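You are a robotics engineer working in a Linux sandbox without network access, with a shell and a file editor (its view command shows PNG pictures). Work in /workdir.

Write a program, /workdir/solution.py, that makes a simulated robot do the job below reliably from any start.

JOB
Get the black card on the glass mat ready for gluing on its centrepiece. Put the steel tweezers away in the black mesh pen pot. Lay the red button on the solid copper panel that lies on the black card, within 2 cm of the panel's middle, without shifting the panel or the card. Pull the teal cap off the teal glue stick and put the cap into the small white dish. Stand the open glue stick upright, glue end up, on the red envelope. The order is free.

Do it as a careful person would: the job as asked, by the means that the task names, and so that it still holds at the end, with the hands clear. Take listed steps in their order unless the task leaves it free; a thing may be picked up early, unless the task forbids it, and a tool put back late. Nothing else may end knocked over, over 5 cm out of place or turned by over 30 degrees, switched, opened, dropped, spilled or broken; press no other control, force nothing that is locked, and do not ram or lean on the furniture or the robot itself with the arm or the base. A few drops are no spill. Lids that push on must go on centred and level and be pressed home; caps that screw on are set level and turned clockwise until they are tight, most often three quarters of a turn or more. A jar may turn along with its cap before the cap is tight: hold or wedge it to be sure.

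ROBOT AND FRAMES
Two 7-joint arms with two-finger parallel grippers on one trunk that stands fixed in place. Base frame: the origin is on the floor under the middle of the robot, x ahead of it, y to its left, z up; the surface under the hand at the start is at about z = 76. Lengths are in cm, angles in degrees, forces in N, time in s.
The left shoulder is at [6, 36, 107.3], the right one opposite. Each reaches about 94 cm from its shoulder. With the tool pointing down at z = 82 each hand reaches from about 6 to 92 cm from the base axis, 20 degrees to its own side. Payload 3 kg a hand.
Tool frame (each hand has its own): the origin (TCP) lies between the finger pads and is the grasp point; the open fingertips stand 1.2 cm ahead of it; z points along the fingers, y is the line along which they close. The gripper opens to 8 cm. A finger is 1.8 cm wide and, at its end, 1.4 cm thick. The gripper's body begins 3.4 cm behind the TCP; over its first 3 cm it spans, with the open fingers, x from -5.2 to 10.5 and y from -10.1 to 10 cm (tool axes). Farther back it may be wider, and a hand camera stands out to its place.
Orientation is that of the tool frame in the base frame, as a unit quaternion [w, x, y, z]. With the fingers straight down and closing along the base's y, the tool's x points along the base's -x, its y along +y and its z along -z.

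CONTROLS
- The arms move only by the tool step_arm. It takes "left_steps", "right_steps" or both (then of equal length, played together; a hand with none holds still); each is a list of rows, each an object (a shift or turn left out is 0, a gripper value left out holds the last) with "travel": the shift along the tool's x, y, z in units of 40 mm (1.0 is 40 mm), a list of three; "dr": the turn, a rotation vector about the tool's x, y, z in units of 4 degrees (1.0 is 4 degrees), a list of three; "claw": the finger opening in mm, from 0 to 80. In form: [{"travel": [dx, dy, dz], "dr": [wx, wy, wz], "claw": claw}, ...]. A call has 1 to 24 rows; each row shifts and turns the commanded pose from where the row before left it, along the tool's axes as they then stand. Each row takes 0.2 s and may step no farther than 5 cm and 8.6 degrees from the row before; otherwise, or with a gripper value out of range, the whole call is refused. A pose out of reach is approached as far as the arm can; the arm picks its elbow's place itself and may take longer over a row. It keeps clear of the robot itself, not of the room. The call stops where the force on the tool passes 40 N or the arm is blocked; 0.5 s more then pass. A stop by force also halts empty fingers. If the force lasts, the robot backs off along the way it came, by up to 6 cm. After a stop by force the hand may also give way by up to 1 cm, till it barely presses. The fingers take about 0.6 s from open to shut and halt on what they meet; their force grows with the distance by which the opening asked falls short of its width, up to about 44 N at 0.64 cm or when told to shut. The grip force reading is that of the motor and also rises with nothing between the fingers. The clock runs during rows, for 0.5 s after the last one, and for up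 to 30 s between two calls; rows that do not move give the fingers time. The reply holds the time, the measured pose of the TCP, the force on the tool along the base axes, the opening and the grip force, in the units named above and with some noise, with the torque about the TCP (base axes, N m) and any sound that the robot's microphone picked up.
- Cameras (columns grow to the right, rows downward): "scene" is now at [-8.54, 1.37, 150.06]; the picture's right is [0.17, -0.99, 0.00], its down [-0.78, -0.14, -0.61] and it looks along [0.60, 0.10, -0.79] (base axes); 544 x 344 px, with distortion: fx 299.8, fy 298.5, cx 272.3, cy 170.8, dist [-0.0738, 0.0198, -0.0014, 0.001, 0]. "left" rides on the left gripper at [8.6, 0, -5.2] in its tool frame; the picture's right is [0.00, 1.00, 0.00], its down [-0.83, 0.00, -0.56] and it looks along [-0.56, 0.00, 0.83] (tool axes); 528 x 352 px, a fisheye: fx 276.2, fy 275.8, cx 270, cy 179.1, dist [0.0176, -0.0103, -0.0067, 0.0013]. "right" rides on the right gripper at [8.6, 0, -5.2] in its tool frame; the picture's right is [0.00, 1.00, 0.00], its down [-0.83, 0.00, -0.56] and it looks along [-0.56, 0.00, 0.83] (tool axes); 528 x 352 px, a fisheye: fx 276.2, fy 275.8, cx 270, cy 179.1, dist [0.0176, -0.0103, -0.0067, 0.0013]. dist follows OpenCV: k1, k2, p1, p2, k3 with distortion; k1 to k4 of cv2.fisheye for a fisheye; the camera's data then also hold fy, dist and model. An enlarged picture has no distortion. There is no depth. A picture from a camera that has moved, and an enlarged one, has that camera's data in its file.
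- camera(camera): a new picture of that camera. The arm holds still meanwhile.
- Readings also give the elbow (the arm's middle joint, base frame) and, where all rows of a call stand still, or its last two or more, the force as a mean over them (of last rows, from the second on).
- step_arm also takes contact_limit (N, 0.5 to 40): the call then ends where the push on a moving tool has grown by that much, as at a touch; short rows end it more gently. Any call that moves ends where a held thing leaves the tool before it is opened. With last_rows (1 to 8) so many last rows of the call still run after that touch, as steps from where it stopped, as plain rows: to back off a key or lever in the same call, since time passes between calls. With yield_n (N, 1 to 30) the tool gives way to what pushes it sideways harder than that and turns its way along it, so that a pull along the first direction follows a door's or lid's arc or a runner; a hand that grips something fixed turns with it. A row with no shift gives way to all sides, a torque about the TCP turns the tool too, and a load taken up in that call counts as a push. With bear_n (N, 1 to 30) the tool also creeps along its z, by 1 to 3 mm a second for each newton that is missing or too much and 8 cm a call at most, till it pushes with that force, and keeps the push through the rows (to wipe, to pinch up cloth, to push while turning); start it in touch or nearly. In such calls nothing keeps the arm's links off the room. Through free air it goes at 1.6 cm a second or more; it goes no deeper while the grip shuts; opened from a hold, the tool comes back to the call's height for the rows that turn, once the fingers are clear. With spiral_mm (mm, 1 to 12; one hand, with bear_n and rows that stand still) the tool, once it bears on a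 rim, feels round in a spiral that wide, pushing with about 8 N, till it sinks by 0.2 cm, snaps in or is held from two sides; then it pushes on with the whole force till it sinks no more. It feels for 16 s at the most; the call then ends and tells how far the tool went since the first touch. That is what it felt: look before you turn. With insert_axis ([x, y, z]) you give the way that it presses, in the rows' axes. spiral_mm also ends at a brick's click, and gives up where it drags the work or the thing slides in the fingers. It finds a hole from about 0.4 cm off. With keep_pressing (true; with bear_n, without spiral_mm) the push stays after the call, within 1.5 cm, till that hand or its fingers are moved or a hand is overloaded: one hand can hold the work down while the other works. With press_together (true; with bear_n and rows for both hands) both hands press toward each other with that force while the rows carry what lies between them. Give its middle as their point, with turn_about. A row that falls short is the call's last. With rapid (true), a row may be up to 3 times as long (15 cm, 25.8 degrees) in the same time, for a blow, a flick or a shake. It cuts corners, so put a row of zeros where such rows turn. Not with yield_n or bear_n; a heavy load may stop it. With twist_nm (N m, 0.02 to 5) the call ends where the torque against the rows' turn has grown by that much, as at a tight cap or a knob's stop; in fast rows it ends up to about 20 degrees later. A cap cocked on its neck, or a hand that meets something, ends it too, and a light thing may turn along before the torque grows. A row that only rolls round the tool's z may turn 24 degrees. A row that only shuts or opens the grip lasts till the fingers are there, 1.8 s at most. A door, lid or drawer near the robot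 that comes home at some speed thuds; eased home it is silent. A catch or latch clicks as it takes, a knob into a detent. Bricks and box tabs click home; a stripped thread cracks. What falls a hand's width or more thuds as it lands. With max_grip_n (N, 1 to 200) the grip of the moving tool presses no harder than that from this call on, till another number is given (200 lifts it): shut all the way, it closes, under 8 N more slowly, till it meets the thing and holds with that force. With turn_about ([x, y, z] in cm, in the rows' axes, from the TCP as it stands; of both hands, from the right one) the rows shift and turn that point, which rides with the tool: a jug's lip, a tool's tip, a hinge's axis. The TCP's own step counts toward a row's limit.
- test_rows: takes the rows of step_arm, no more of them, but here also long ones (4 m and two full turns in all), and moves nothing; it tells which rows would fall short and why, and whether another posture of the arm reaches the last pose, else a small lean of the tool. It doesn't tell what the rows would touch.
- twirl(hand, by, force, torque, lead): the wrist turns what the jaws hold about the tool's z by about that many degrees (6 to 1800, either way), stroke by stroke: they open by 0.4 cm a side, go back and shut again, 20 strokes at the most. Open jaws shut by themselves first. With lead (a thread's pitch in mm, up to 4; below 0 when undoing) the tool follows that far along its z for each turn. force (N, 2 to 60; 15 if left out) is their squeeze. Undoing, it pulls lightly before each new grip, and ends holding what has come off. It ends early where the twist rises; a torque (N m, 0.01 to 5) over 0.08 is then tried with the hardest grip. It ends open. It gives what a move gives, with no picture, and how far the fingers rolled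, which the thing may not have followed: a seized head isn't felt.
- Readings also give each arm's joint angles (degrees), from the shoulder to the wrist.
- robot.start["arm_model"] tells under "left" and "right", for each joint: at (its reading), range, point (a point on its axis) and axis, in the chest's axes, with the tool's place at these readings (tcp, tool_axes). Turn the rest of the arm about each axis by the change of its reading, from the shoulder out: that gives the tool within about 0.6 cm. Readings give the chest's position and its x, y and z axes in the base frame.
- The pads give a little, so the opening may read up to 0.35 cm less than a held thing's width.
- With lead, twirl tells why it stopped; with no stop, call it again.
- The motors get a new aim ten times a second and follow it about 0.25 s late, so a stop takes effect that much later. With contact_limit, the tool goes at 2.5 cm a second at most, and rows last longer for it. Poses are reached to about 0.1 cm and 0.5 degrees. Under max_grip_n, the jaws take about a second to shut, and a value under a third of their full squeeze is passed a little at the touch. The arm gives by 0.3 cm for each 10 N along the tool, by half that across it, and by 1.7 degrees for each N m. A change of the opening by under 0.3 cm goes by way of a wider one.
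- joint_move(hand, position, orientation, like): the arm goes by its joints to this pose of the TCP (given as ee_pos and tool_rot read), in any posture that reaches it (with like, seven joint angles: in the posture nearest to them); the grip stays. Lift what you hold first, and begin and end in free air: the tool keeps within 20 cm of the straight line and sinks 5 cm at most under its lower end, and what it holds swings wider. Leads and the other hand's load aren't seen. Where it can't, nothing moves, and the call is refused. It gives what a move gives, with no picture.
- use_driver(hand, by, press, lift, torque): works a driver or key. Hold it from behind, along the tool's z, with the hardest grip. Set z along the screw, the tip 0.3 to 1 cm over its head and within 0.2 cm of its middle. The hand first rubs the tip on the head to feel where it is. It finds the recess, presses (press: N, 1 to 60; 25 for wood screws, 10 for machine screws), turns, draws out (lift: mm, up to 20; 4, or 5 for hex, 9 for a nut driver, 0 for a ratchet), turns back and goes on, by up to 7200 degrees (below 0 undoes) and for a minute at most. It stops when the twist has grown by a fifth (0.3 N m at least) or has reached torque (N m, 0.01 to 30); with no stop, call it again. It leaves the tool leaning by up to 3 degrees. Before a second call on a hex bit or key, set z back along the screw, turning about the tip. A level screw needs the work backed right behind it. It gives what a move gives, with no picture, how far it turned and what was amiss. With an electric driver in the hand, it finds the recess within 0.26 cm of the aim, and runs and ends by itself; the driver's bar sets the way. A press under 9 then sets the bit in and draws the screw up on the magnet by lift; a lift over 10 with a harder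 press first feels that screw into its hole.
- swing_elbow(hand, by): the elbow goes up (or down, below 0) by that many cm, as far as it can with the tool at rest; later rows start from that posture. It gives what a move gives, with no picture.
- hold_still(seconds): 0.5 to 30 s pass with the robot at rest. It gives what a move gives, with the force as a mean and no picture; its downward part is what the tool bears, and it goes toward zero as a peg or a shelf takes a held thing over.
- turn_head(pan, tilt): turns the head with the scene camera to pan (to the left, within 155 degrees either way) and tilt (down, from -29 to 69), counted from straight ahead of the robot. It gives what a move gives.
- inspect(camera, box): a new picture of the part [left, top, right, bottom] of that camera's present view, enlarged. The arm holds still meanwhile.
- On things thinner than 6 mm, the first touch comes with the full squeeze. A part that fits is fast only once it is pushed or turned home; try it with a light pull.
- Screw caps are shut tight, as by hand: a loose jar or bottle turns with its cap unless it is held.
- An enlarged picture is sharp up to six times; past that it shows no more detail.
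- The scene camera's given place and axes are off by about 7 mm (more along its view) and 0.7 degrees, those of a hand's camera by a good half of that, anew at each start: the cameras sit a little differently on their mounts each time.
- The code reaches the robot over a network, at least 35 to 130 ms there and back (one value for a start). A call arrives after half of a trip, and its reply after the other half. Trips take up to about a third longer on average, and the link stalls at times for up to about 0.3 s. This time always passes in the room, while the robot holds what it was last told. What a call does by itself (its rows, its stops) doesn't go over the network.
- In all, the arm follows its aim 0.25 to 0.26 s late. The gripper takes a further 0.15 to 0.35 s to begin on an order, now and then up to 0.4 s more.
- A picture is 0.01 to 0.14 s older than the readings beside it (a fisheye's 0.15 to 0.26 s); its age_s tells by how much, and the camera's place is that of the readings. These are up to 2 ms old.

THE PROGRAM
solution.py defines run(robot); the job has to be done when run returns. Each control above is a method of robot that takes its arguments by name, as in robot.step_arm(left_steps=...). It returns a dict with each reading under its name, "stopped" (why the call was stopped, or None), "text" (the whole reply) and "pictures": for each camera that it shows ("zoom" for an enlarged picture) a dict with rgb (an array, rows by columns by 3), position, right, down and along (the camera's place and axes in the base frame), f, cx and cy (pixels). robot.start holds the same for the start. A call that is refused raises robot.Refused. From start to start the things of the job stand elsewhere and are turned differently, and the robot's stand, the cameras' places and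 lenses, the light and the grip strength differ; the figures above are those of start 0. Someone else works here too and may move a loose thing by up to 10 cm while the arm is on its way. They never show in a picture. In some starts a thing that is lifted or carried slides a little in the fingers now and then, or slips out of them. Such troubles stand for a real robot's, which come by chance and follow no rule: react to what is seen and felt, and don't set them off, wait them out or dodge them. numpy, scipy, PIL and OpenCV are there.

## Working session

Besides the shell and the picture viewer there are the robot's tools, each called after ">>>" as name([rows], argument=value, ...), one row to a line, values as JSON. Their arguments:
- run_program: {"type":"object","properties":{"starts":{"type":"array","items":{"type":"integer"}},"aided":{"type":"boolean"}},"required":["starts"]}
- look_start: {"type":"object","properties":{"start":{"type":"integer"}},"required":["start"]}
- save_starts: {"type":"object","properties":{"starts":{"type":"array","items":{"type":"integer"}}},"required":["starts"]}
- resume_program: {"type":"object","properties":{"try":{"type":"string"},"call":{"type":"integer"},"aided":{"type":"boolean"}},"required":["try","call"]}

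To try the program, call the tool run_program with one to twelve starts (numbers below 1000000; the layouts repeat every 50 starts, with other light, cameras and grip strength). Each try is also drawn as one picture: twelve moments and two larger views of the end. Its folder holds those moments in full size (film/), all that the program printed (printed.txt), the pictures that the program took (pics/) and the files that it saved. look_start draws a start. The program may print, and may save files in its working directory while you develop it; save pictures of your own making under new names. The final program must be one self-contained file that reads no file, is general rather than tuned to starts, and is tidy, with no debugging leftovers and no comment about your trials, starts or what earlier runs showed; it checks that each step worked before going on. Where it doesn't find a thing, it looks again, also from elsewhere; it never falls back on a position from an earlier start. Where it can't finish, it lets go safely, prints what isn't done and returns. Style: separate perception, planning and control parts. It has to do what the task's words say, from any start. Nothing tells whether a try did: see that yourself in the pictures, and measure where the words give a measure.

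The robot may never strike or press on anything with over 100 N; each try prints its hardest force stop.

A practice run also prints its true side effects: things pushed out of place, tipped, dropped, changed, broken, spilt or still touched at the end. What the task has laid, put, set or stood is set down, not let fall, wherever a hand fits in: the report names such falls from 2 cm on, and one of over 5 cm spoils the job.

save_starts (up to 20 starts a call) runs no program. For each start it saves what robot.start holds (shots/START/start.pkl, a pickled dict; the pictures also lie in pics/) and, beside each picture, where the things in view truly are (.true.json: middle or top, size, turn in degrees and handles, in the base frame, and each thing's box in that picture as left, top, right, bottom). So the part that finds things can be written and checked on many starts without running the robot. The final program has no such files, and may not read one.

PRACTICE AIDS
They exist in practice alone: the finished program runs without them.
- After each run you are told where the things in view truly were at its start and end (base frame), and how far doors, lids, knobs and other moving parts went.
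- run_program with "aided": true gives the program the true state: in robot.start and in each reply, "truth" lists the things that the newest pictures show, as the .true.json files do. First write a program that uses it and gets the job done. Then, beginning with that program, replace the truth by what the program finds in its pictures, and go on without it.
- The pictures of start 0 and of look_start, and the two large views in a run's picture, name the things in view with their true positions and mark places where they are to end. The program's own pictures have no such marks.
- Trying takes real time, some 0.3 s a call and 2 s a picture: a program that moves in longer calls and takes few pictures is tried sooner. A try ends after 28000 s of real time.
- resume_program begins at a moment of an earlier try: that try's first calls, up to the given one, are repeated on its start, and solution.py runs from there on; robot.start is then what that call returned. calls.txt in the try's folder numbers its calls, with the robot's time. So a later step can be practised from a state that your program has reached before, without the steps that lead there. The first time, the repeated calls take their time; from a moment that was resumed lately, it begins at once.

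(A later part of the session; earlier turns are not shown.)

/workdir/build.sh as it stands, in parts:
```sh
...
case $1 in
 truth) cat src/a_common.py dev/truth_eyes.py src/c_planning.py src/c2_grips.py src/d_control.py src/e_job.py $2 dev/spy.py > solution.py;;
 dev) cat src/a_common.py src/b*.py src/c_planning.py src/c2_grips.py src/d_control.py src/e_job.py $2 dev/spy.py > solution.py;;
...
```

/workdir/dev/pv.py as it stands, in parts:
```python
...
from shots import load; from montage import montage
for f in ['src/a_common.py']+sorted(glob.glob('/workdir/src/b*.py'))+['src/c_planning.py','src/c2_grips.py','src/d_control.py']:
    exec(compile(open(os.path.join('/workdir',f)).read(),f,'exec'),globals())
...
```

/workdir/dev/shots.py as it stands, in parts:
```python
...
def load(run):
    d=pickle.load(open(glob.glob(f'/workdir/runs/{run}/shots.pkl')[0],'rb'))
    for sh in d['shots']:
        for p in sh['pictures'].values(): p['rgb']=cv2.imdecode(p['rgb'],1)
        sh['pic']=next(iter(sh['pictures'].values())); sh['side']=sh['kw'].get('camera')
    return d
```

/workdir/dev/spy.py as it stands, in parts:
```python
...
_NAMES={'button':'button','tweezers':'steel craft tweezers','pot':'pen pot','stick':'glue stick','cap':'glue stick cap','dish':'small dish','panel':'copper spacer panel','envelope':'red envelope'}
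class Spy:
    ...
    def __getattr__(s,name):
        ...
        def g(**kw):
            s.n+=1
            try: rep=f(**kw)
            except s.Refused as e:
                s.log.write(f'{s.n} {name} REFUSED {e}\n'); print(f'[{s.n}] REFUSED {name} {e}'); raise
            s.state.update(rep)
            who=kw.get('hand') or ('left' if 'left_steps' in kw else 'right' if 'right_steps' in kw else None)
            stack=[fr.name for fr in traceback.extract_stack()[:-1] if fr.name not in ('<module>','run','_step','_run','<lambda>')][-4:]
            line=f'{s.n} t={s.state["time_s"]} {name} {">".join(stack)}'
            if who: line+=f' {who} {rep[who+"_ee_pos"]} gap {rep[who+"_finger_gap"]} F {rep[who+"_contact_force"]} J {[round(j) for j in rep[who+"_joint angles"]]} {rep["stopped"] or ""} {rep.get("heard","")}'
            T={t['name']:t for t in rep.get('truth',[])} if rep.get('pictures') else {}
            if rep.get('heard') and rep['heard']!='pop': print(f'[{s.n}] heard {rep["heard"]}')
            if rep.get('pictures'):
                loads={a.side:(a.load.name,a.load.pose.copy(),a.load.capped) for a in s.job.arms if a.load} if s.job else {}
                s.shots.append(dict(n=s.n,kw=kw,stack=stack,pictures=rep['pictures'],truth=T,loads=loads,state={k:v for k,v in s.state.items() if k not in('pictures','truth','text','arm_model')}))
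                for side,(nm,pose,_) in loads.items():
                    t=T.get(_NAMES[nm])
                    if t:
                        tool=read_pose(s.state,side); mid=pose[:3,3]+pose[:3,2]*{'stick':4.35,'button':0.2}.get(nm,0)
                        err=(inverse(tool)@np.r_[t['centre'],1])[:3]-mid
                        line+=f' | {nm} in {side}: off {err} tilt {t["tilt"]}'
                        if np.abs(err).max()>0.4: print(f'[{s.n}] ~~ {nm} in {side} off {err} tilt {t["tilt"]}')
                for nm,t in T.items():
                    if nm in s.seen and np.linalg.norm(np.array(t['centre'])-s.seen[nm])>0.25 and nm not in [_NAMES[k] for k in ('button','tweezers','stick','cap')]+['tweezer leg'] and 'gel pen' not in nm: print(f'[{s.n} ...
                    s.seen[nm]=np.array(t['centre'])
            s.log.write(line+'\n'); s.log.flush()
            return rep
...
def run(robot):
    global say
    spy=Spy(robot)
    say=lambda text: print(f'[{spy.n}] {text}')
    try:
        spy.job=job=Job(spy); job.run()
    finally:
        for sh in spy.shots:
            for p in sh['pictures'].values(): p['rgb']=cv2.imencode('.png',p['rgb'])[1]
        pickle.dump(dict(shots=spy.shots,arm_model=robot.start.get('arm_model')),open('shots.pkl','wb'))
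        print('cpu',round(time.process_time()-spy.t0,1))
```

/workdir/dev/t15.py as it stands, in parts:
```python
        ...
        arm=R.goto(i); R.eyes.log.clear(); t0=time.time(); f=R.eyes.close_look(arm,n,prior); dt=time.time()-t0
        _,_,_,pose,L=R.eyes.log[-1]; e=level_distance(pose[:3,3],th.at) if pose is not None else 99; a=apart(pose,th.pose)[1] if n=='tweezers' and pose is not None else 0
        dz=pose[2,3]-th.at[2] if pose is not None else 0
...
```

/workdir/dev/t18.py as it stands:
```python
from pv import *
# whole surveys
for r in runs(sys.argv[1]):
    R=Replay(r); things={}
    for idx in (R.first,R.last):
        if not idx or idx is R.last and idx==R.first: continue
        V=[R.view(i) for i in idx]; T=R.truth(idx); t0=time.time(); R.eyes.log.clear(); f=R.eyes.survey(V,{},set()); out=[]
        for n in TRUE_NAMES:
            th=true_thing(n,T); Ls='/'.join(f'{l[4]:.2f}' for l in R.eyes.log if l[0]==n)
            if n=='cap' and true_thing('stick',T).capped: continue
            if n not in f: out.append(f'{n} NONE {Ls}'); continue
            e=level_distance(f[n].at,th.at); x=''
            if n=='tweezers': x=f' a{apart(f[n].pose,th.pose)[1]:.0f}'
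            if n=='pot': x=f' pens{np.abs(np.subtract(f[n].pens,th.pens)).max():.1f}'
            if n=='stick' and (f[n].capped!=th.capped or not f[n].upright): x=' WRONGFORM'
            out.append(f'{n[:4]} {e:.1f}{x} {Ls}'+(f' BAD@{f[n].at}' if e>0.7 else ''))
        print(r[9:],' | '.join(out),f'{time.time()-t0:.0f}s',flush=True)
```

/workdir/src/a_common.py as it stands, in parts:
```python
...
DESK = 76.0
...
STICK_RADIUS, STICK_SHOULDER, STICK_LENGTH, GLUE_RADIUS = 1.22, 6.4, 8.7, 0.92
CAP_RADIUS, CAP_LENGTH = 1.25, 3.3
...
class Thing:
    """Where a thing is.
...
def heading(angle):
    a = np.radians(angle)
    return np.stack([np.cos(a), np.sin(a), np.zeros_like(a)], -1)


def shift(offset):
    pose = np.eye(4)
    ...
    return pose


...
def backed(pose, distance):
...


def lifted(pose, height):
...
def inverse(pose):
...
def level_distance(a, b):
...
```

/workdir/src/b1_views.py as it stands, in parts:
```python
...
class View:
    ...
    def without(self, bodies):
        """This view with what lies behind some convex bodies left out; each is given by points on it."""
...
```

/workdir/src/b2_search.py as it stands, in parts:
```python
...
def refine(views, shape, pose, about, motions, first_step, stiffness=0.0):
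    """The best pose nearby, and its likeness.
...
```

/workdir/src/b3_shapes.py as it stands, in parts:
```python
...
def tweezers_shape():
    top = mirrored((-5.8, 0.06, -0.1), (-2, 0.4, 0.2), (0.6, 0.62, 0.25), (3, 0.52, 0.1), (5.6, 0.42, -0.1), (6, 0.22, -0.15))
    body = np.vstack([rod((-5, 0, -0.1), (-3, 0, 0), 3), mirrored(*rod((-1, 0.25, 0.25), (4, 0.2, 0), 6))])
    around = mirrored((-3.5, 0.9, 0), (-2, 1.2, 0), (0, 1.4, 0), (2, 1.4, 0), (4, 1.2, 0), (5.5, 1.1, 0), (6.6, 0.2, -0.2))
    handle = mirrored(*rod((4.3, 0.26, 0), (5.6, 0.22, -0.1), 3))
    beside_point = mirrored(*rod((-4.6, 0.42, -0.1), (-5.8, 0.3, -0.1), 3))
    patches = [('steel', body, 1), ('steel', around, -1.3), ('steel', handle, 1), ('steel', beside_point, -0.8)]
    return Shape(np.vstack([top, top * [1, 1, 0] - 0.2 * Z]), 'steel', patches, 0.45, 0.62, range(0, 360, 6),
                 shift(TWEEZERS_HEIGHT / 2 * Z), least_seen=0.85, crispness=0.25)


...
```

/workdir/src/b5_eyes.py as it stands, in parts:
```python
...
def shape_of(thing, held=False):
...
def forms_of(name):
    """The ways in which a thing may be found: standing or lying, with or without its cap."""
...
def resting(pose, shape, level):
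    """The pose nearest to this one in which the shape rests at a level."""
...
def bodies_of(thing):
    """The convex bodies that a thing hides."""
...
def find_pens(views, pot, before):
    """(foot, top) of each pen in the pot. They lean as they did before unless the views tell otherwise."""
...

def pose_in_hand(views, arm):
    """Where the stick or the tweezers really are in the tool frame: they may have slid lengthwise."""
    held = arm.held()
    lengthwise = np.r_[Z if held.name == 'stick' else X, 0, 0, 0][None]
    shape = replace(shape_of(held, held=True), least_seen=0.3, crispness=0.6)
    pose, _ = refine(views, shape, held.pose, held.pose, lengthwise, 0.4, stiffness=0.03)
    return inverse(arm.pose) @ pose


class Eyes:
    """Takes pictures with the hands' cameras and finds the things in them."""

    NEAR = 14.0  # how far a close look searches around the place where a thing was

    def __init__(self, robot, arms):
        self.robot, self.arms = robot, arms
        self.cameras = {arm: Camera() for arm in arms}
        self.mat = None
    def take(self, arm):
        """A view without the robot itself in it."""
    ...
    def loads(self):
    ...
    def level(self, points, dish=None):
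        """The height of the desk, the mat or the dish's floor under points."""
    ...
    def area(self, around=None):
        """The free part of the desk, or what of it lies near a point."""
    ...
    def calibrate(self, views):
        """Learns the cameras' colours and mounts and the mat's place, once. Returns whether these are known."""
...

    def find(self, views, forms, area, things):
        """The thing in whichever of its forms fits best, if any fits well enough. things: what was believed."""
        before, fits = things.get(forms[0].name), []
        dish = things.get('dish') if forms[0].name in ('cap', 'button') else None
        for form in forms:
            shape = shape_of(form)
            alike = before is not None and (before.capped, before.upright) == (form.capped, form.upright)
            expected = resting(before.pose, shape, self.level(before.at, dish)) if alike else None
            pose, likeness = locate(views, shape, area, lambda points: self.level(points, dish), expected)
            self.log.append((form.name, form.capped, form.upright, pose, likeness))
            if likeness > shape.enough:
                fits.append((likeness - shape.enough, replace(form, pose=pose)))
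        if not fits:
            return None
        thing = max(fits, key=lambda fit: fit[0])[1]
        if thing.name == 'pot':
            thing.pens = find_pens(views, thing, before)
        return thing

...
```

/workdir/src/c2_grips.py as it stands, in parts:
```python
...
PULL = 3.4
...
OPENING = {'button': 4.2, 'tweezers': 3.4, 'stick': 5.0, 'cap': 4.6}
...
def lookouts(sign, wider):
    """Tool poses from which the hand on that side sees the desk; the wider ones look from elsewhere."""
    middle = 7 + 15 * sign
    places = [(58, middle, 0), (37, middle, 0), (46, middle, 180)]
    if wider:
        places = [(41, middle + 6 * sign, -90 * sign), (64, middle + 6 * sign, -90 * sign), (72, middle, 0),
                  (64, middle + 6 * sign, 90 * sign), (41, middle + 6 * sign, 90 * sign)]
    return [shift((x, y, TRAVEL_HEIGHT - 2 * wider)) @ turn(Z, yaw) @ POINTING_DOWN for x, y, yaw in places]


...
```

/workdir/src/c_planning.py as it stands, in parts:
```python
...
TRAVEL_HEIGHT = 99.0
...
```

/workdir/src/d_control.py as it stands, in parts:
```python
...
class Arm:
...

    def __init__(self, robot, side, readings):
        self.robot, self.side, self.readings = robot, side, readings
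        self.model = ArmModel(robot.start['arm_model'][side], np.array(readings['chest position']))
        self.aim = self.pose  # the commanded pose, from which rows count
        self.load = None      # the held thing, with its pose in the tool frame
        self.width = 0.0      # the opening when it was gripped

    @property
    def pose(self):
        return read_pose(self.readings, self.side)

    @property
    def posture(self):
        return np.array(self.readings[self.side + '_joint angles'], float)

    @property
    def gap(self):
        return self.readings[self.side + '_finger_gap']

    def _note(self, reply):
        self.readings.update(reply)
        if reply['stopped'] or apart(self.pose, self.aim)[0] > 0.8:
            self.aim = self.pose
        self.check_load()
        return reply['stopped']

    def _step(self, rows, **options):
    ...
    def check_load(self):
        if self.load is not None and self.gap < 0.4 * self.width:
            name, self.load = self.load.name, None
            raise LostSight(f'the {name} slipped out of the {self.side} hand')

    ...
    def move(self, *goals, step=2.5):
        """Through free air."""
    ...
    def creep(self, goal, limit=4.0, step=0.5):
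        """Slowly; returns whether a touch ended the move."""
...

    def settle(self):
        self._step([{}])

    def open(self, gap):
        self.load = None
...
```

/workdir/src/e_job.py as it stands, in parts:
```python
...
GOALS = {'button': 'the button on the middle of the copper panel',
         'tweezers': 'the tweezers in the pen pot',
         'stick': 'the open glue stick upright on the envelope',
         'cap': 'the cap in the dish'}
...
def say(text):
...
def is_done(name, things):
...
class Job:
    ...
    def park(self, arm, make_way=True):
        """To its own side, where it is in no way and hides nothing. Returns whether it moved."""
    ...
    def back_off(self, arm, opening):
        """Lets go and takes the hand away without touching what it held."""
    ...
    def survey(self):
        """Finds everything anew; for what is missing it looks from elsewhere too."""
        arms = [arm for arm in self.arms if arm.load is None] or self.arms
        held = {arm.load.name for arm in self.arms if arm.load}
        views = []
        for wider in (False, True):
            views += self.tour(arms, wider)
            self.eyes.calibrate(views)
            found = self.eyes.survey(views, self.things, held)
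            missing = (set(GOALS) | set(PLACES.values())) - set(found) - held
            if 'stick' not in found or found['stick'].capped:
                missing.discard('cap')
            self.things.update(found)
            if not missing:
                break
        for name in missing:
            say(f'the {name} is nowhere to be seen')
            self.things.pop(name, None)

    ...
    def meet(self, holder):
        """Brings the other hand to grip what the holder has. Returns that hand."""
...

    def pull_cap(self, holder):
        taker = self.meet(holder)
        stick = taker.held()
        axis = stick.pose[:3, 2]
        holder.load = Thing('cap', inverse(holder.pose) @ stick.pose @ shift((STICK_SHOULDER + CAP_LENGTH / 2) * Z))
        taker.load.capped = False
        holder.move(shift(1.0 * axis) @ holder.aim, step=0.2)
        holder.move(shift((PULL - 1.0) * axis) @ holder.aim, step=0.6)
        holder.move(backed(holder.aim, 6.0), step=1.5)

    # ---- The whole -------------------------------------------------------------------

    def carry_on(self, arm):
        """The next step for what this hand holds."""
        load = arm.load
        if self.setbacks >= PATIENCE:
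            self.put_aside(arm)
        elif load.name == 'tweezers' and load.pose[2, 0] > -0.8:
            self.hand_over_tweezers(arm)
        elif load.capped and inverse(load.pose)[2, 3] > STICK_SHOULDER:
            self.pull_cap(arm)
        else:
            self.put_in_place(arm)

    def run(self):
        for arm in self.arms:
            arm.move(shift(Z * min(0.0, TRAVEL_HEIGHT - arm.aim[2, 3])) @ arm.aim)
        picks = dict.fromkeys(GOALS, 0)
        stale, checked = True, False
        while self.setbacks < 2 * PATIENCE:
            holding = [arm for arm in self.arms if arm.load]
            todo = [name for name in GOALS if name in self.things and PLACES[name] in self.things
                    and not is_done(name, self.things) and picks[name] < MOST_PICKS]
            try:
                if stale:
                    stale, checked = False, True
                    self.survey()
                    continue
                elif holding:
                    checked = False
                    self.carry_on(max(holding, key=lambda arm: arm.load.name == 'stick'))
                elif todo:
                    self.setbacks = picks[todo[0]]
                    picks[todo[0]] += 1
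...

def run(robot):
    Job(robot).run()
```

```bash
cd /workdir && grep -h -i "pop" runs/010_start4/calls.log | cut -c1-200; grep -c pop runs/0{09,10}*/calls.log | tr '\n' ' '; python3 - <<'E'
p='src/b3_shapes.py'; s=open(p).read()
s=s.replace("patches, 0.45, 0.62, range(0, 360, 6)","patches, 0.45, 0.64, range(0, 360, 6)")
open(p,'w').write(s)

p='src/b5_eyes.py'; s=open(p).read()
a=s.index('def pose_in_hand'); b=s.index('class Eyes')
s=s[:a]+s[b:]
s=s[:s.index('    def find(self')]+'''    def best_fit(self, views, forms, area, things, wariness=0.0):
        """The thing in whichever of its forms fits best, if any fits well enough. things: what is believed."""
        before, fits = things.get(forms[0].name), []
        dish = things.get('dish') if forms[0].name in ('cap', 'button') else None
        for form in forms:
            shape = shape_of(form)
            alike = before is not None and (before.capped, before.upright) == (form.capped, form.upright)
            expected = resting(before.pose, shape, self.level(before.at, dish)) if alike else None
            pose, likeness = locate(views, shape, area, lambda points: self.level(points, dish), expected)
            if likeness > shape.enough + wariness:
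                fits.append((likeness - shape.enough, replace(form, pose=pose)))
        return max(fits, key=lambda fit: fit[0])[1] if fits else None

    def find(self, views, forms, area, believed, found):
        """One thing, or None. believed: the things as they were; found: those that these views have shown."""
        name = forms[0].name
        before, things = believed.get(name), {**believed, **found}
        if name == 'tweezers' and before is not None and not before.upright and 'pot' in believed and 'pot' in things:
            # The mesh hides tweezers that were stood in the pot: they are there unless they lie beside it.
            fallen = self.best_fit(views, forms_of(name), self.area(things['pot'].at), things, wariness=0.08)
            return fallen or replace(before, pose=shift(things['pot'].at - believed['pot'].at) @ before.pose)
        thing = self.best_fit(views, forms, area, things)
        if thing is not None and name == 'pot':
            thing.pens = find_pens(views, thing, before)
        return thing

    def survey(self, views, believed, held):
        """All the things that the views show, the tall ones first since they hide others."""
        views, found = [view.without(self.loads()) for view in views], {}
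        for name in ('pot', 'stick', 'dish', 'cap', 'envelope', 'panel', 'button', 'tweezers'):
            if name in held or name == 'cap' and 'stick' in found and found['stick'].capped:
                continue
            thing = self.find(views, forms_of(name), self.area(), believed, found)
            if thing is not None:
                found[name] = thing
                if name in ('pot', 'stick', 'cap'):
                    views = [view.without(bodies_of(thing)) for view in views]
        return found

    def close_look(self, arm, name, believed):
        """The named thing, if a new picture shows it near its place, and the tall things that have been moved."""
        view, found = self.take(arm).without(self.loads()), {}
        for other in ('pot', 'stick', name):
            if other in believed:
                before = believed[other]
                thing = self.find([view], [before], self.area(before.at), believed, found)
                if thing is not None and (other == name or level_distance(thing.at, before.at) > 2.0):
                    found[other] = thing
                view = view.without(bodies_of(found.get(other, before)))
            if other == name:
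                break
        return found

    def look_at_load(self, holder, taker):
        """The stick or the tweezers as they really lie in the holder's fingers: they may have slid lengthwise."""
        views, held = [self.take(holder), self.take(taker)], holder.held()
        lengthwise = np.r_[Z if held.name == 'stick' else X, 0, 0, 0][None]
        shape = replace(shape_of(held, held=True), least_seen=0.3, crispness=0.6)
        pose, _ = refine(views, shape, held.pose, held.pose, lengthwise, 0.4, stiffness=0.03)
        return replace(held, pose=inverse(holder.pose) @ pose)
'''
open(p,'w').write(s)

p='src/c2_grips.py'; s=open(p).read()
s=s.replace("places = [(58, middle, 0), (37, middle, 0), (46, middle, 180)]","places = [(71, middle, 0), (53, middle, 0), (36, middle, 0), (46, middle, 180)]").replace("(72, middle, 0),\n","(58, middle, 180),\n")
open(p,'w').write(s)

p='src/d_control.py'; s=open(p).read()
s=s.replace('''        self.width = 0.0      # the opening when it was gripped
''','''        self.width = 0.0      # the opening when it was gripped
        self.heard = ''       # the sounds during this arm's moves
''')
s=s.replace('''    def _note(self, reply):
        self.readings.update(reply)
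''','''    @property
    def gripping(self):
        return self.gap > 0.4 * self.width

    def _note(self, reply):
        self.readings.update(reply)
        self.heard += str(reply.get('heard', ''))
''').replace("and self.gap < 0.4 * self.width:","and not self.gripping:")
s=s.replace('''    def settle(self):
        self._step([{}])

''','')
open(p,'w').write(s)

p='src/e_job.py'; s=open(p).read()
s=s.replace('''            self.eyes.calibrate(views)
            found = self.eyes.survey(views, self.things, held)
''','''            found = self.eyes.survey(views, self.things, held) if self.eyes.calibrate(views) else {}
''')
s=s.replace('''            if 'stick' not in found or found['stick'].capped:
                missing.discard('cap')
''','''            stick = found.get('stick') or next((arm.load for arm in self.arms if arm.load and arm.load.name == 'stick'), None)
            if stick is None or stick.capped:
                missing.discard('cap')
''')
a=s.index('    def pull_cap'); b=s.index('    # ---- The whole')
s=s[:a]+'''    def pull_cap(self, holder):
        """The other hand takes the stick's body, and the holder draws the cap off."""
        taker = self.meet(holder)
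        stick, whole = taker.held(), holder.load
        cap = Thing('cap', inverse(holder.pose) @ stick.pose @ shift((STICK_SHOULDER + CAP_LENGTH / 2) * Z))
        holder.load, holder.heard, axis = None, '', stick.pose[:3, 2]
        try:
            holder.move(shift(1.0 * axis) @ holder.aim, step=0.2)
            holder.move(shift((PULL - 1.0) * axis) @ holder.aim, step=0.6)
        except Setback:
            if 'pop' not in holder.heard:
                holder.open(OPENING['stick'])
                holder.move(backed(holder.aim, 9.0), step=1.5)
                raise
        holder.move(backed(holder.aim, 6.0), step=1.5)
        parted = 'pop' in holder.heard or holder.gripping and taker.gripping
        holder.load, taker.load.capped = cap if parted else whole, not parted
        holder.check_load()
        taker.check_load()
        say('pulled the cap off')

'''+s[b:]
s=s.replace('''    def run(self):
        for arm in self.arms:
            arm.move(shift(Z * min(0.0, TRAVEL_HEIGHT - arm.aim[2, 3])) @ arm.aim)
''','''    def let_go(self, arm):
        """The last resort: lowers the load where it is until it rests, and opens the hand."""
        arm.creep(lifted(arm.aim, DESK - arm.aim[2, 3]), limit=2.5)
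        self.back_off(arm, arm.width + 1.8)

    def finish(self):
        """Empties the hands, takes them out of the way and tells how the job stands."""
        for step in (self.put_aside, self.let_go, self.park):
            for arm in self.arms:
                if arm.load or step == self.park:
                    try:
                        step(arm)
                    except Setback as setback:
                        say(f'setback: {setback}')
        for name, goal in GOALS.items():
            say(f'{"done" if is_done(name, self.things) else "NOT done"}: {goal}')

    def work(self):
        for arm in self.arms:
            arm.move(shift(Z * min(0.0, TRAVEL_HEIGHT - arm.aim[2, 3])) @ arm.aim)
''')
s=s.replace('''            try:
                if stale:''','''            try:
                for arm in holding:
                    arm.check_load()
                if stale:''')
s=s[:s.index("        for arm in self.arms:\n            self.park(arm)\n        for name, goal")]+'''

def run(robot):
    job = Job(robot)
    job.work()
    job.finish()
'''
open(p,'w').write(s)

p='dev/spy.py'; s=open(p).read()
s=s.replace("job.run()","job.work(); job.finish()").replace("and 'gel pen' not in nm:","and 'gel pen' not in nm and 'copper o' not in nm and 'chip' not in nm:")
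s=s.replace('''def run(robot):
    global say''','''def _watch(spy):
    # compares what the eyes report with the truth
    def truth_of(): 
        T={}
        for sh in spy.shots: T.update(sh['truth'])
        return T
    def report(kind,found):
        T=truth_of(); out=[]
        for n,th in found.items():
            t=T.get(_NAMES[n])
            if t is None: continue
            mid=th.at+th.pose[:3,2]*(4.35 if n=='stick' else 0); e=level_distance(mid,t['centre'])
            if e>0.5 and (n!='tweezers' or th.upright): out.append(f'{n} seen {mid} true {t["centre"]}')
            if n=='tweezers' and th.upright and th.pose[:3,0]@heading(t['yaw']+180.)<0.995: out.append(f'tweezers turn off {th.pose[:3,0]} yaw {t["yaw"]}')
        if out: print(f'[{spy.n}] ~~ {kind}:','; '.join(out))
        return found
    s0,c0,l0=Eyes.survey,Eyes.close_look,locate
    Eyes.survey=lambda s,*a: report('survey',s0(s,*a)); Eyes.close_look=lambda s,*a: report('look',c0(s,*a))
    def loc(views,shape,*a):
        r=l0(views,shape,*a); spy.log.write(f'     locate {shape.colour} {round(shape.reach,1)} {len(shape.yaws)} {None if r[0] is None else r[0][:3,3]} {r[1]:.2f} / {shape.enough:.2f}\\n'); return r
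    globals()['locate']=loc
def run(robot):
    global say''').replace("    say=lambda text:","    if 'locate' in globals(): _watch(spy)\n    say=lambda text:")
open(p,'w').write(s)
p='dev/pv.py'; s=open(p).read()
s+='''
LOG=[]; _loc=locate
def locate(views,shape,*a):
    r=_loc(views,shape,*a); LOG.append((shape,)+tuple(r)); return r
'''
open(p,'w').write(s)
p='dev/t15.py'; s=open(p).read()
s=s.replace("R.eyes.log.clear()","LOG.clear()").replace("_,_,_,pose,L=R.eyes.log[-1]","_,pose,L=LOG[-1]")
open(p,'w').write(s)
p='dev/t18.py'; s=open(p).read()
s=s.replace("R.eyes.log.clear()","LOG.clear()").replace("for l in R.eyes.log if l[0]==n)","for l in LOG if any(l[0].hull is shape_of(f).hull and l[0].yaws==shape_of(f).yaws for f in forms_of(n)))").replace("{l[4]:.2f}","{l[2]:.2f}")
open(p,'w').write(s)
E
sed -i 's/if nm in s.seen/if nm in s.seen/' dev/spy.py; ./build.sh dev; dev/py dev/t15.py '0*'
```

```text
100 t=182.9 step_arm _run_code>carry_on>pull_cap>move right [44.0, 19.92, 88.96] gap 2.43 F [0.0, -0.1, -0.7] J [31, 32, 29, 112, 80, 12, 65]  pop
runs/009_start0/calls.log:1 runs/009_start1/calls.log:1 runs/009_start2/calls.log:1 runs/009_start3/calls.log:1 runs/010_start10/calls.log:1 runs/010_start12/calls.log:0 runs/010_start14/calls.log:1 runs/010_start18/calls.log:1 runs/010_start21/calls.log:1 runs/010_start24/calls.log:1 runs/010_start28/calls.log:1 runs/010_start4/calls.log:1 1886 solution.py
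009_start0 20 tweezers_near found e 0.62 a 1 dz -0.0 L 0.68 pens 0.0 []
009_start2 22 envelope_near found e 3.36 a 0 dz 0.0 L 0.77 pens 0.0 []
010_start10 11 tweezers found e 2.08 a 179 dz -0.0 L 0.73 pens 0.0 []
010_start21 11 panel_near found e 0.47 a 0 dz 0.1 L 0.76 pens 0.0 []
010_start28 14 tweezers_near found e 0.55 a 0 dz -0.0 L 0.70 pens 0.0 []
button           28 err [0.12 0.18 0.44] ang 0.0 L [0.69 0.75 0.86] pens 0.0 t 0.3
button_near      13 err [0.16 0.38 0.4 ] ang 0.0 L [0.67 0.72 0.76] pens 0.0 t 0.3
cap              10 err [0.14 0.15 0.15] ang 0.0 L [0.7  0.73 0.76] pens 0.0 t 0.4
dish             10 err [0.12 0.24 0.25] ang 0.0 L [0.76 0.8  0.83] pens 0.0 t 0.4
dish_near        10 err [0.11 0.2  0.2 ] ang 0.0 L [0.65 0.67 0.74] pens 0.0 t 0.3
envelope         10 err [0.13 0.2  0.22] ang 0.0 L [0.89 0.9  0.93] pens 0.0 t 0.6
envelope_near    10 err [0.14 0.53 3.36] ang 0.0 L [0.77 0.8  0.91] pens 0.0 t 0.6
panel            12 err [0.13 0.21 0.23] ang 0.0 L [0.73 0.77 0.83] pens 0.0 t 0.5
panel_near       12 err [0.1  0.28 0.47] ang 0.0 L [0.71 0.73 0.75] pens 0.0 t 0.4
pot              11 err [0.12 0.19 0.2 ] ang 0.0 L [0.62 0.69 0.73] pens 0.2 t 0.3
pot_near         11 err [0.25 0.33 0.37] ang 0.0 L [0.51 0.61 0.67] pens 0.5 t 0.3
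stick            11 err [0.17 0.26 0.26] ang 0.0 L [0.72 0.74 0.76] pens 0.0 t 0.3
stick_near       11 err [0.13 0.23 0.32] ang 0.0 L [0.67 0.68 0.71] pens 0.0 t 0.3
stick_open_near  10 err [0.12 0.17 0.2 ] ang 0.0 L [0.6  0.6  0.64] pens 0.0 t 0.3
tweezers         12 err [0.15 0.38 2.08] ang 179.5 L [0.73 0.74 0.76] pens 0.0 t 0.6
tweezers_near    12 err [0.24 0.53 0.62] ang 0.5 L [0.68 0.7  0.74] pens 0.0 t 0.7
```

```bash
cd /workdir && ls && wc -l src/* dev/spy.py solution.py && cat build.sh && cat src/e_job.py
```

```text
__pycache__
build.sh
dev
pics
runs
shots
solution.py
src
start0
view
   188 src/a_common.py
   142 src/b1_views.py
   144 src/b2_search.py
    90 src/b3_shapes.py
    77 src/b4_calibration.py
   174 src/b5_eyes.py
   189 src/c2_grips.py
   303 src/c_planning.py
   123 src/d_control.py
   386 src/e_job.py
    70 dev/spy.py
  1886 solution.py
  3772 total
#!/bin/bash
# build.sh truth|dev|final
cd /workdir
case $1 in
 truth) cat src/a_common.py dev/truth_eyes.py src/c_planning.py src/c2_grips.py src/d_control.py src/e_job.py $2 dev/spy.py > solution.py;;
 dev) cat src/a_common.py src/b*.py src/c_planning.py src/c2_grips.py src/d_control.py src/e_job.py $2 dev/spy.py > solution.py;;
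 final) cat src/a_common.py src/b*.py src/c_planning.py src/c2_grips.py src/d_control.py src/e_job.py > solution.py;;
esac
python3 -m py_compile solution.py && wc -l solution.py
# ======================================================================================
# The job
# ======================================================================================

GOALS = {'button': 'the button on the middle of the copper panel',
         'tweezers': 'the tweezers in the pen pot',
         'stick': 'the open glue stick upright on the envelope',
         'cap': 'the cap in the dish'}
PLACES = {'button': 'panel', 'tweezers': 'pot', 'stick': 'envelope', 'cap': 'dish'}
MOST_PICKS = 5  # tries to pick one thing up
PATIENCE = 4    # setbacks in a row before a load is put aside


def say(text):
    print(text)


def has_moved(before, now):
    turned = 0.0
    if before.name == 'tweezers' or not before.upright or not now.upright:
        turned = apart(before.pose, now.pose)[1]
    pens = max((np.abs(np.subtract(a, b)).max() for a, b in zip(before.pens, now.pens)), default=0.0)
    return level_distance(before.at, now.at) > 1.0 or turned > 8.0 or pens > 1.5 or len(before.pens) != len(now.pens)


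def is_done(name, things):
    thing, place = things.get(name), things.get(PLACES[name])
    if thing is None or place is None:
        return False
    if name == 'stick':
        offset = np.abs(carry(inverse(place.pose), thing.at[None])[0, :2])
        return thing.upright and not thing.capped and (offset < np.array(ENVELOPE_SIZE) / 2 - STICK_RADIUS).all()
    return level_distance(thing.at, place.at) < {'button': 1.5, 'tweezers': POT_RADIUS, 'cap': DISH_RADIUS - CAP_RADIUS}[name]


class Job:
    def __init__(self, robot):
        self.robot = robot
        readings = dict(robot.start)
        self.left, self.right = self.arms = [Arm(robot, side, readings) for side in ('left', 'right')]
        self.eyes = Eyes(robot, self.arms)
        self.things = {}
        self.setbacks = 0  # in a row
        self.chance = np.random.default_rng(0)

    # ---- Getting an arm somewhere ----------------------------------------------------

    def other(self, arm):
        return self.left if arm is self.right else self.right

    def room(self, arm, gap=None, skip=None, into=None, mate=None, close_by=False):
        """mate: a posture of the other arm, if not its present one; close_by: the hands work together."""
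        things = [thing for name, thing in self.things.items() if name != skip]
        other = self.other(arm)
        balls = other.model.all_balls(other.posture if mate is None else mate)
        return Room(things, arm.model, gap or arm.gap, arm.load, balls, not close_by, into)

    def room_alone(self, arm, **options):
        return self.room(arm, mate=self.other(arm).model.parked, **options)

    def swing(self, arm, posture):
        route = plan_swing(self.room(arm), arm.posture, posture)
        if route is None and self.park(self.other(arm), make_way=False):
            route = plan_swing(self.room(arm), arm.posture, posture)
        if route is None:
            raise Setback(f'no clear way for the {arm.side} arm')
        for via in route:
            arm.swing(via)

    def park(self, arm, make_way=True):
        """To its own side, where it is in no way and hides nothing. Returns whether it moved."""
        goal = arm.model.parked
        if np.abs(goal - arm.posture).max() < 8:
            return False
        if make_way:
            self.swing(arm, goal)
            return True
        route = plan_swing(self.room(arm), arm.posture, goal) or []
        for via in route:
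            arm.swing(via)
        return bool(route)

    def can_follow(self, room, posture, poses, tolerance=0.0):
        postures, followed = room.model.follow(posture[None], path_through(poses, piece_counts(poses))[None])
        return followed[0] and room.slack(postures[0]).min() >= -tolerance

    def go_to(self, arm, poses, postures, room):
        """To the first of the poses, in a posture from which the rest can be followed."""
        mate = self.other(arm)
        if mate.load is None or self.room(arm).arm_slack(postures).min() < min(1.0, room.arm_slack(postures).min()):
            self.park(mate)
        if arm.load is not None or np.abs(postures[0] - arm.posture).max() < 25:
            glide = plan_glide(self.room(arm), arm.posture, poses[0])
            if (glide and arm.model.strain(glide[1]) < arm.model.strain(postures[0]) + 1.0
                    and self.can_follow(room, glide[1], poses)):
                arm.move(*glide[0])
                return
        self.swing(arm, postures[0])
        if apart(arm.aim, poses[0])[0] > 0.3:
            arm.move(poses[0])

    def vary(self):
        """A cost by chance, so that what has failed is tried in another way."""
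        return self.chance.uniform(0, 0.4 * self.setbacks)

    def choose(self, arms, reaches, **room_options):
        """The best arm and reach, with the room that was assumed. arms gives each arm's extra cost."""
        options = []
        for arm, extra in arms.items():
            room = self.room_alone(arm, **room_options)
            rated = rate(reaches, room)[:40]
            if rated:
                in_the_way = self.room(arm).arm_slack(np.array([reach.postures[0] for reach in rated])) < 0
                for reach, crossed in zip(rated, in_the_way):
                    travel = np.abs(reach.postures[0] - arm.posture).max() / 300 + 0.5 * crossed
                    options.append((reach.cost + travel + extra + self.vary(), arm, reach, room))
        if not options:
            raise Setback('no way to reach it clear of other things')
        return min(options, key=lambda option: option[0])[1:]

    def retreat(self, arm, start):
        arm.move(start, plan_retreat(self.room(arm), arm.posture, start), step=1.5)

    def back_off(self, arm, opening):
        """Lets go and takes the hand away without touching what it held."""
        arm.open(opening)
        self.retreat(arm, backed(arm.aim, 5.0))

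    # ---- Looking ---------------------------------------------------------------------

    def tour(self, arms, wider):
        """Pictures of the desk from the lookouts."""
        views = []
        for arm in arms:
            self.park(self.other(arm))
            if arm.load is None:
                arm.open(8.0)
            for posture, strain in zip(*arm.model.solve(np.array(lookouts(arm.model.sign, wider)))):
                if np.isfinite(strain) and self.room(arm).slack(posture[None])[0] > 0:
                    self.swing(arm, posture)
                    views.append(self.eyes.take(arm))
        return views

    def survey(self):
        """Finds everything anew; for what is missing it looks from elsewhere too."""
        arms = [arm for arm in self.arms if arm.load is None] or self.arms
        held = {arm.load.name for arm in self.arms if arm.load}
        views = []
        for wider in (False, True):
            views += self.tour(arms, wider)
            found = self.eyes.survey(views, self.things, held) if self.eyes.calibrate(views) else {}
            missing = (set(GOALS) | set(PLACES.values())) - set(found) - held
            stick = found.get('stick') or next((arm.load for arm in self.arms if arm.load and arm.load.name == 'stick'), None)
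            if stick is None or stick.capped:
                missing.discard('cap')
            self.things.update(found)
            if not missing:
                break
        for name in missing:
            say(f'the {name} is nowhere to be seen')
            self.things.pop(name, None)

    def look_again(self, arm, name):
        """Updates the named thing and what stands near it; returns whether it was seen."""
        seen = self.eyes.close_look(arm, name, self.things)
        self.things.update(seen)
        return name in seen

    def home_in(self, name, arms, make_reaches, prepare=None, **room_options):
        """Goes along a reach up to its last but one pose, looking at the named thing on the way.

        The reach follows small corrections; where the thing has been moved, it is planned anew.
        Returns the arm and the last pose.
        """
        for _ in range(5):
            if name not in self.things:
                raise LostSight(f'the {name} has not been found')
            arm, reach, room = self.choose(arms, make_reaches(self.things[name]), **room_options)
            poses, planned, load = reach.poses, self.things[name], arm.load
            if prepare:
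                prepare(arm)
            self.go_to(arm, poses, reach.postures, room)
            for stage in range(len(poses) - 1):
                if not self.look_again(arm, name) and stage == 0:
                    raise LostSight(f'the {name} is not in sight')
                now = self.things[name]
                change = now.pose @ inverse(planned.pose) if name == 'tweezers' or not now.upright else shift(now.at - planned.at)
                slide = load.pose @ inverse(arm.load.pose) if load else np.eye(4)
                ahead = [arm.aim] + [change @ pose @ slide for pose in poses[stage + 1:]]
                if has_moved(planned, now) or not self.can_follow(self.room(arm, **room_options), arm.posture, ahead, 0.3):
                    say(f'things have changed on the way to the {name}; planning anew')
                    if stage:
                        arm.move(came_from)
                    break
                if len(ahead) == 2:
                    return arm, ahead[-1]
                came_from = arm.aim
                if arm.creep(ahead[1], limit=5.0):
                    arm.move(came_from)
                    raise Setback(f'touched something on the way to the {name}')
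        raise Setback(f'could not get lined up with the {name}')

    # ---- Picking up and setting down -------------------------------------------------

    def trouble_ahead(self, arm, thing):
        """The cost of putting the stick or the tweezers in their place, if this arm picks them up."""
        name, place = thing.name, self.things[PLACES[thing.name]]
        if name not in ('stick', 'tweezers'):
            return 0.0
        last = self.other(arm) if name == 'tweezers' or thing.capped and thing.upright else arm
        room = self.room_alone(last, gap=WIDTH[name][1], skip=name, into=place.name)
        rated = rate(ways_to_place(Thing(name, inverse(last_grip(name))), place), room)
        return rated[0].cost if rated else 10.0

    def pick(self, name):
        arms = {arm: self.trouble_ahead(arm, self.things[name]) for arm in self.arms}
        arm, grip = self.home_in(name, arms, grips_on, lambda arm: arm.open(OPENING[name]), gap=OPENING[name], skip=name)
        thing = self.things[name]
        if name in ('button', 'tweezers'):
            in_place = not arm.creep(lifted(grip, 0.8)) and arm.feel_down(1.6) and arm.pose[2, 3] < grip[2, 3] + 0.7
            thing = replace(thing, pose=lifted(thing.pose, arm.pose[2, 3] - grip[2, 3]))
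        else:
            in_place = not arm.creep(grip)
        if not (in_place and arm.grip(thing, *WIDTH[name])):
            self.back_off(arm, OPENING[name])
            raise Setback(f'missed the {name}')
        del self.things[name]
        self.retreat(arm, lifted(arm.aim, 0.6))
        say(f'holding the {name}')

    def set_down(self, arm, pose, above=1.9, below=1.5):
        """Lowers the load until it rests, near the expected pose, and lets go."""
        name = arm.load.name
        touched = arm.creep(lifted(pose, 0.9), limit=2.5, step=0.25) or arm.feel_down(0.9 + below)
        if not touched or arm.pose[2, 3] - pose[2, 3] > above:
            arm.move(lifted(arm.aim, 14.0 if name == 'tweezers' else 3.0), step=1.5)
            raise Setback(f'the {name} did not come to rest at the right height')
        if name == 'button':
            arm.move(lifted(arm.aim, 0.2))  # so that the opening fingers do not drag the panel
        self.things[name] = arm.held()
        self.back_off(arm, arm.width + (1.0 if name == 'tweezers' else 1.8))
        if not self.look_again(arm, name):
            raise LostSight(f'the {name} is not where it was set down')
        say(f'set the {name} down')

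    def put_in_place(self, arm):
        name = PLACES[arm.load.name]
        _, pose = self.home_in(name, {arm: 0.0}, lambda place: ways_to_place(arm.load, place), into=name)
        self.set_down(arm, pose)

    def put_aside(self, arm):
        """Sets the load down on a bare part of the desk."""
        _, reach, room = self.choose({arm: 0.0}, set_downs(arm.load, free_spots(self.things)))
        self.go_to(arm, reach.poses, reach.postures, room)
        arm.creep(reach.poses[1])
        self.set_down(arm, reach.poses[2])

    # ---- Work for two hands ----------------------------------------------------------

    def meet(self, holder):
        """Brings the other hand to grip what the holder has. Returns that hand."""
        taker, name = self.other(holder), holder.load.name
        pairs = meetings(holder.load, taker.model.sign, self.things)
        holder_room = self.room_alone(holder)
        firsts = {reach.tag: reach for reach in rate([pair[0] for pair in pairs], holder_room)}
        seconds = rate([pair[1] for pair in pairs if pair[1].tag in firsts], self.room_alone(taker, gap=OPENING[name]))
        for second in sorted(seconds, key=lambda reach: reach.cost + firsts[reach.tag].cost + self.vary()):
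            first = firsts[second.tag]
            if self.room(taker, mate=first.postures[-1], close_by=True).arm_slack(second.postures).min() >= 0:
                break
        else:
            raise Setback('no room for the hands to meet')
        self.go_to(holder, first.poses[::-1], first.postures[::-1], holder_room)
        taker.open(OPENING[name])
        far = backed(second.poses[0], 6)
        route = plan_swing(self.room(taker), taker.posture, taker.model.converge(second.postures[:1], far[None], 6)[0][0])
        if route is None:
            raise Setback(f'no clear way for the {taker.side} arm')
        for via in route:
            taker.swing(via)
        in_thing = inverse(first.poses[-1] @ holder.load.pose) @ second.poses[-1]
        taker.move(second.poses[0])
        holder.load = self.eyes.look_at_load(holder, taker)
        grip = holder.pose @ holder.load.pose @ in_thing
        if taker.creep(backed(grip, 4.0)) or taker.creep(grip) or not taker.grip(holder.held(), *WIDTH[name]):
            taker.open(OPENING[name])
            taker.move(backed(taker.aim, 12.0), step=1.5)
            raise Setback(f'the {taker.side} hand did not get hold of the {name}')
        return taker

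    def hand_over_tweezers(self, holder):
        self.meet(holder)
        holder.open(3.0)
        holder.move(backed(holder.aim, 9.0), step=1.5)

    def pull_cap(self, holder):
        """The other hand takes the stick's body, and the holder draws the cap off."""
        taker = self.meet(holder)
        stick, whole = taker.held(), holder.load
        cap = Thing('cap', inverse(holder.pose) @ stick.pose @ shift((STICK_SHOULDER + CAP_LENGTH / 2) * Z))
        holder.load, holder.heard, axis = None, '', stick.pose[:3, 2]
        try:
            holder.move(shift(1.0 * axis) @ holder.aim, step=0.2)
            holder.move(shift((PULL - 1.0) * axis) @ holder.aim, step=0.6)
        except Setback:
            if 'pop' not in holder.heard:
                holder.open(OPENING['stick'])
                holder.move(backed(holder.aim, 9.0), step=1.5)
                raise
        holder.move(backed(holder.aim, 6.0), step=1.5)
        parted = 'pop' in holder.heard or holder.gripping and taker.gripping
        holder.load, taker.load.capped = cap if parted else whole, not parted
        holder.check_load()
        taker.check_load()
        say('pulled the cap off')

    # ---- The whole -------------------------------------------------------------------

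    def carry_on(self, arm):
        """The next step for what this hand holds."""
        load = arm.load
        if self.setbacks >= PATIENCE:
            self.put_aside(arm)
        elif load.name == 'tweezers' and load.pose[2, 0] > -0.8:
            self.hand_over_tweezers(arm)
        elif load.capped and inverse(load.pose)[2, 3] > STICK_SHOULDER:
            self.pull_cap(arm)
        else:
            self.put_in_place(arm)

    def let_go(self, arm):
        """The last resort: lowers the load where it is until it rests, and opens the hand."""
        arm.creep(lifted(arm.aim, DESK - arm.aim[2, 3]), limit=2.5)
        self.back_off(arm, arm.width + 1.8)

    def finish(self):
        """Empties the hands, takes them out of the way and tells how the job stands."""
        for step in (self.put_aside, self.let_go, self.park):
            for arm in self.arms:
                if arm.load or step == self.park:
                    try:
                        step(arm)
                    except Setback as setback:
                        say(f'setback: {setback}')
        for name, goal in GOALS.items():
            say(f'{"done" if is_done(name, self.things) else "NOT done"}: {goal}')

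    def work(self):
        for arm in self.arms:
            arm.move(shift(Z * min(0.0, TRAVEL_HEIGHT - arm.aim[2, 3])) @ arm.aim)
        picks = dict.fromkeys(GOALS, 0)
        stale, checked = True, False
        while self.setbacks < 2 * PATIENCE:
            holding = [arm for arm in self.arms if arm.load]
            todo = [name for name in GOALS if name in self.things and PLACES[name] in self.things
                    and not is_done(name, self.things) and picks[name] < MOST_PICKS]
            try:
                for arm in holding:
                    arm.check_load()
                if stale:
                    stale, checked = False, True
                    self.survey()
                    continue
                elif holding:
                    checked = False
                    self.carry_on(max(holding, key=lambda arm: arm.load.name == 'stick'))
                elif todo:
                    self.setbacks = picks[todo[0]]
                    picks[todo[0]] += 1
                    checked = False
                    self.pick(todo[0])
                elif not checked:
                    stale = True
                else:
                    break
                self.setbacks = 0
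            except Setback as setback:
                say(f'setback: {setback}')
                self.setbacks += 1
                stale = isinstance(setback, LostSight)


def run(robot):
    job = Job(robot)
    job.work()
    job.finish()
```

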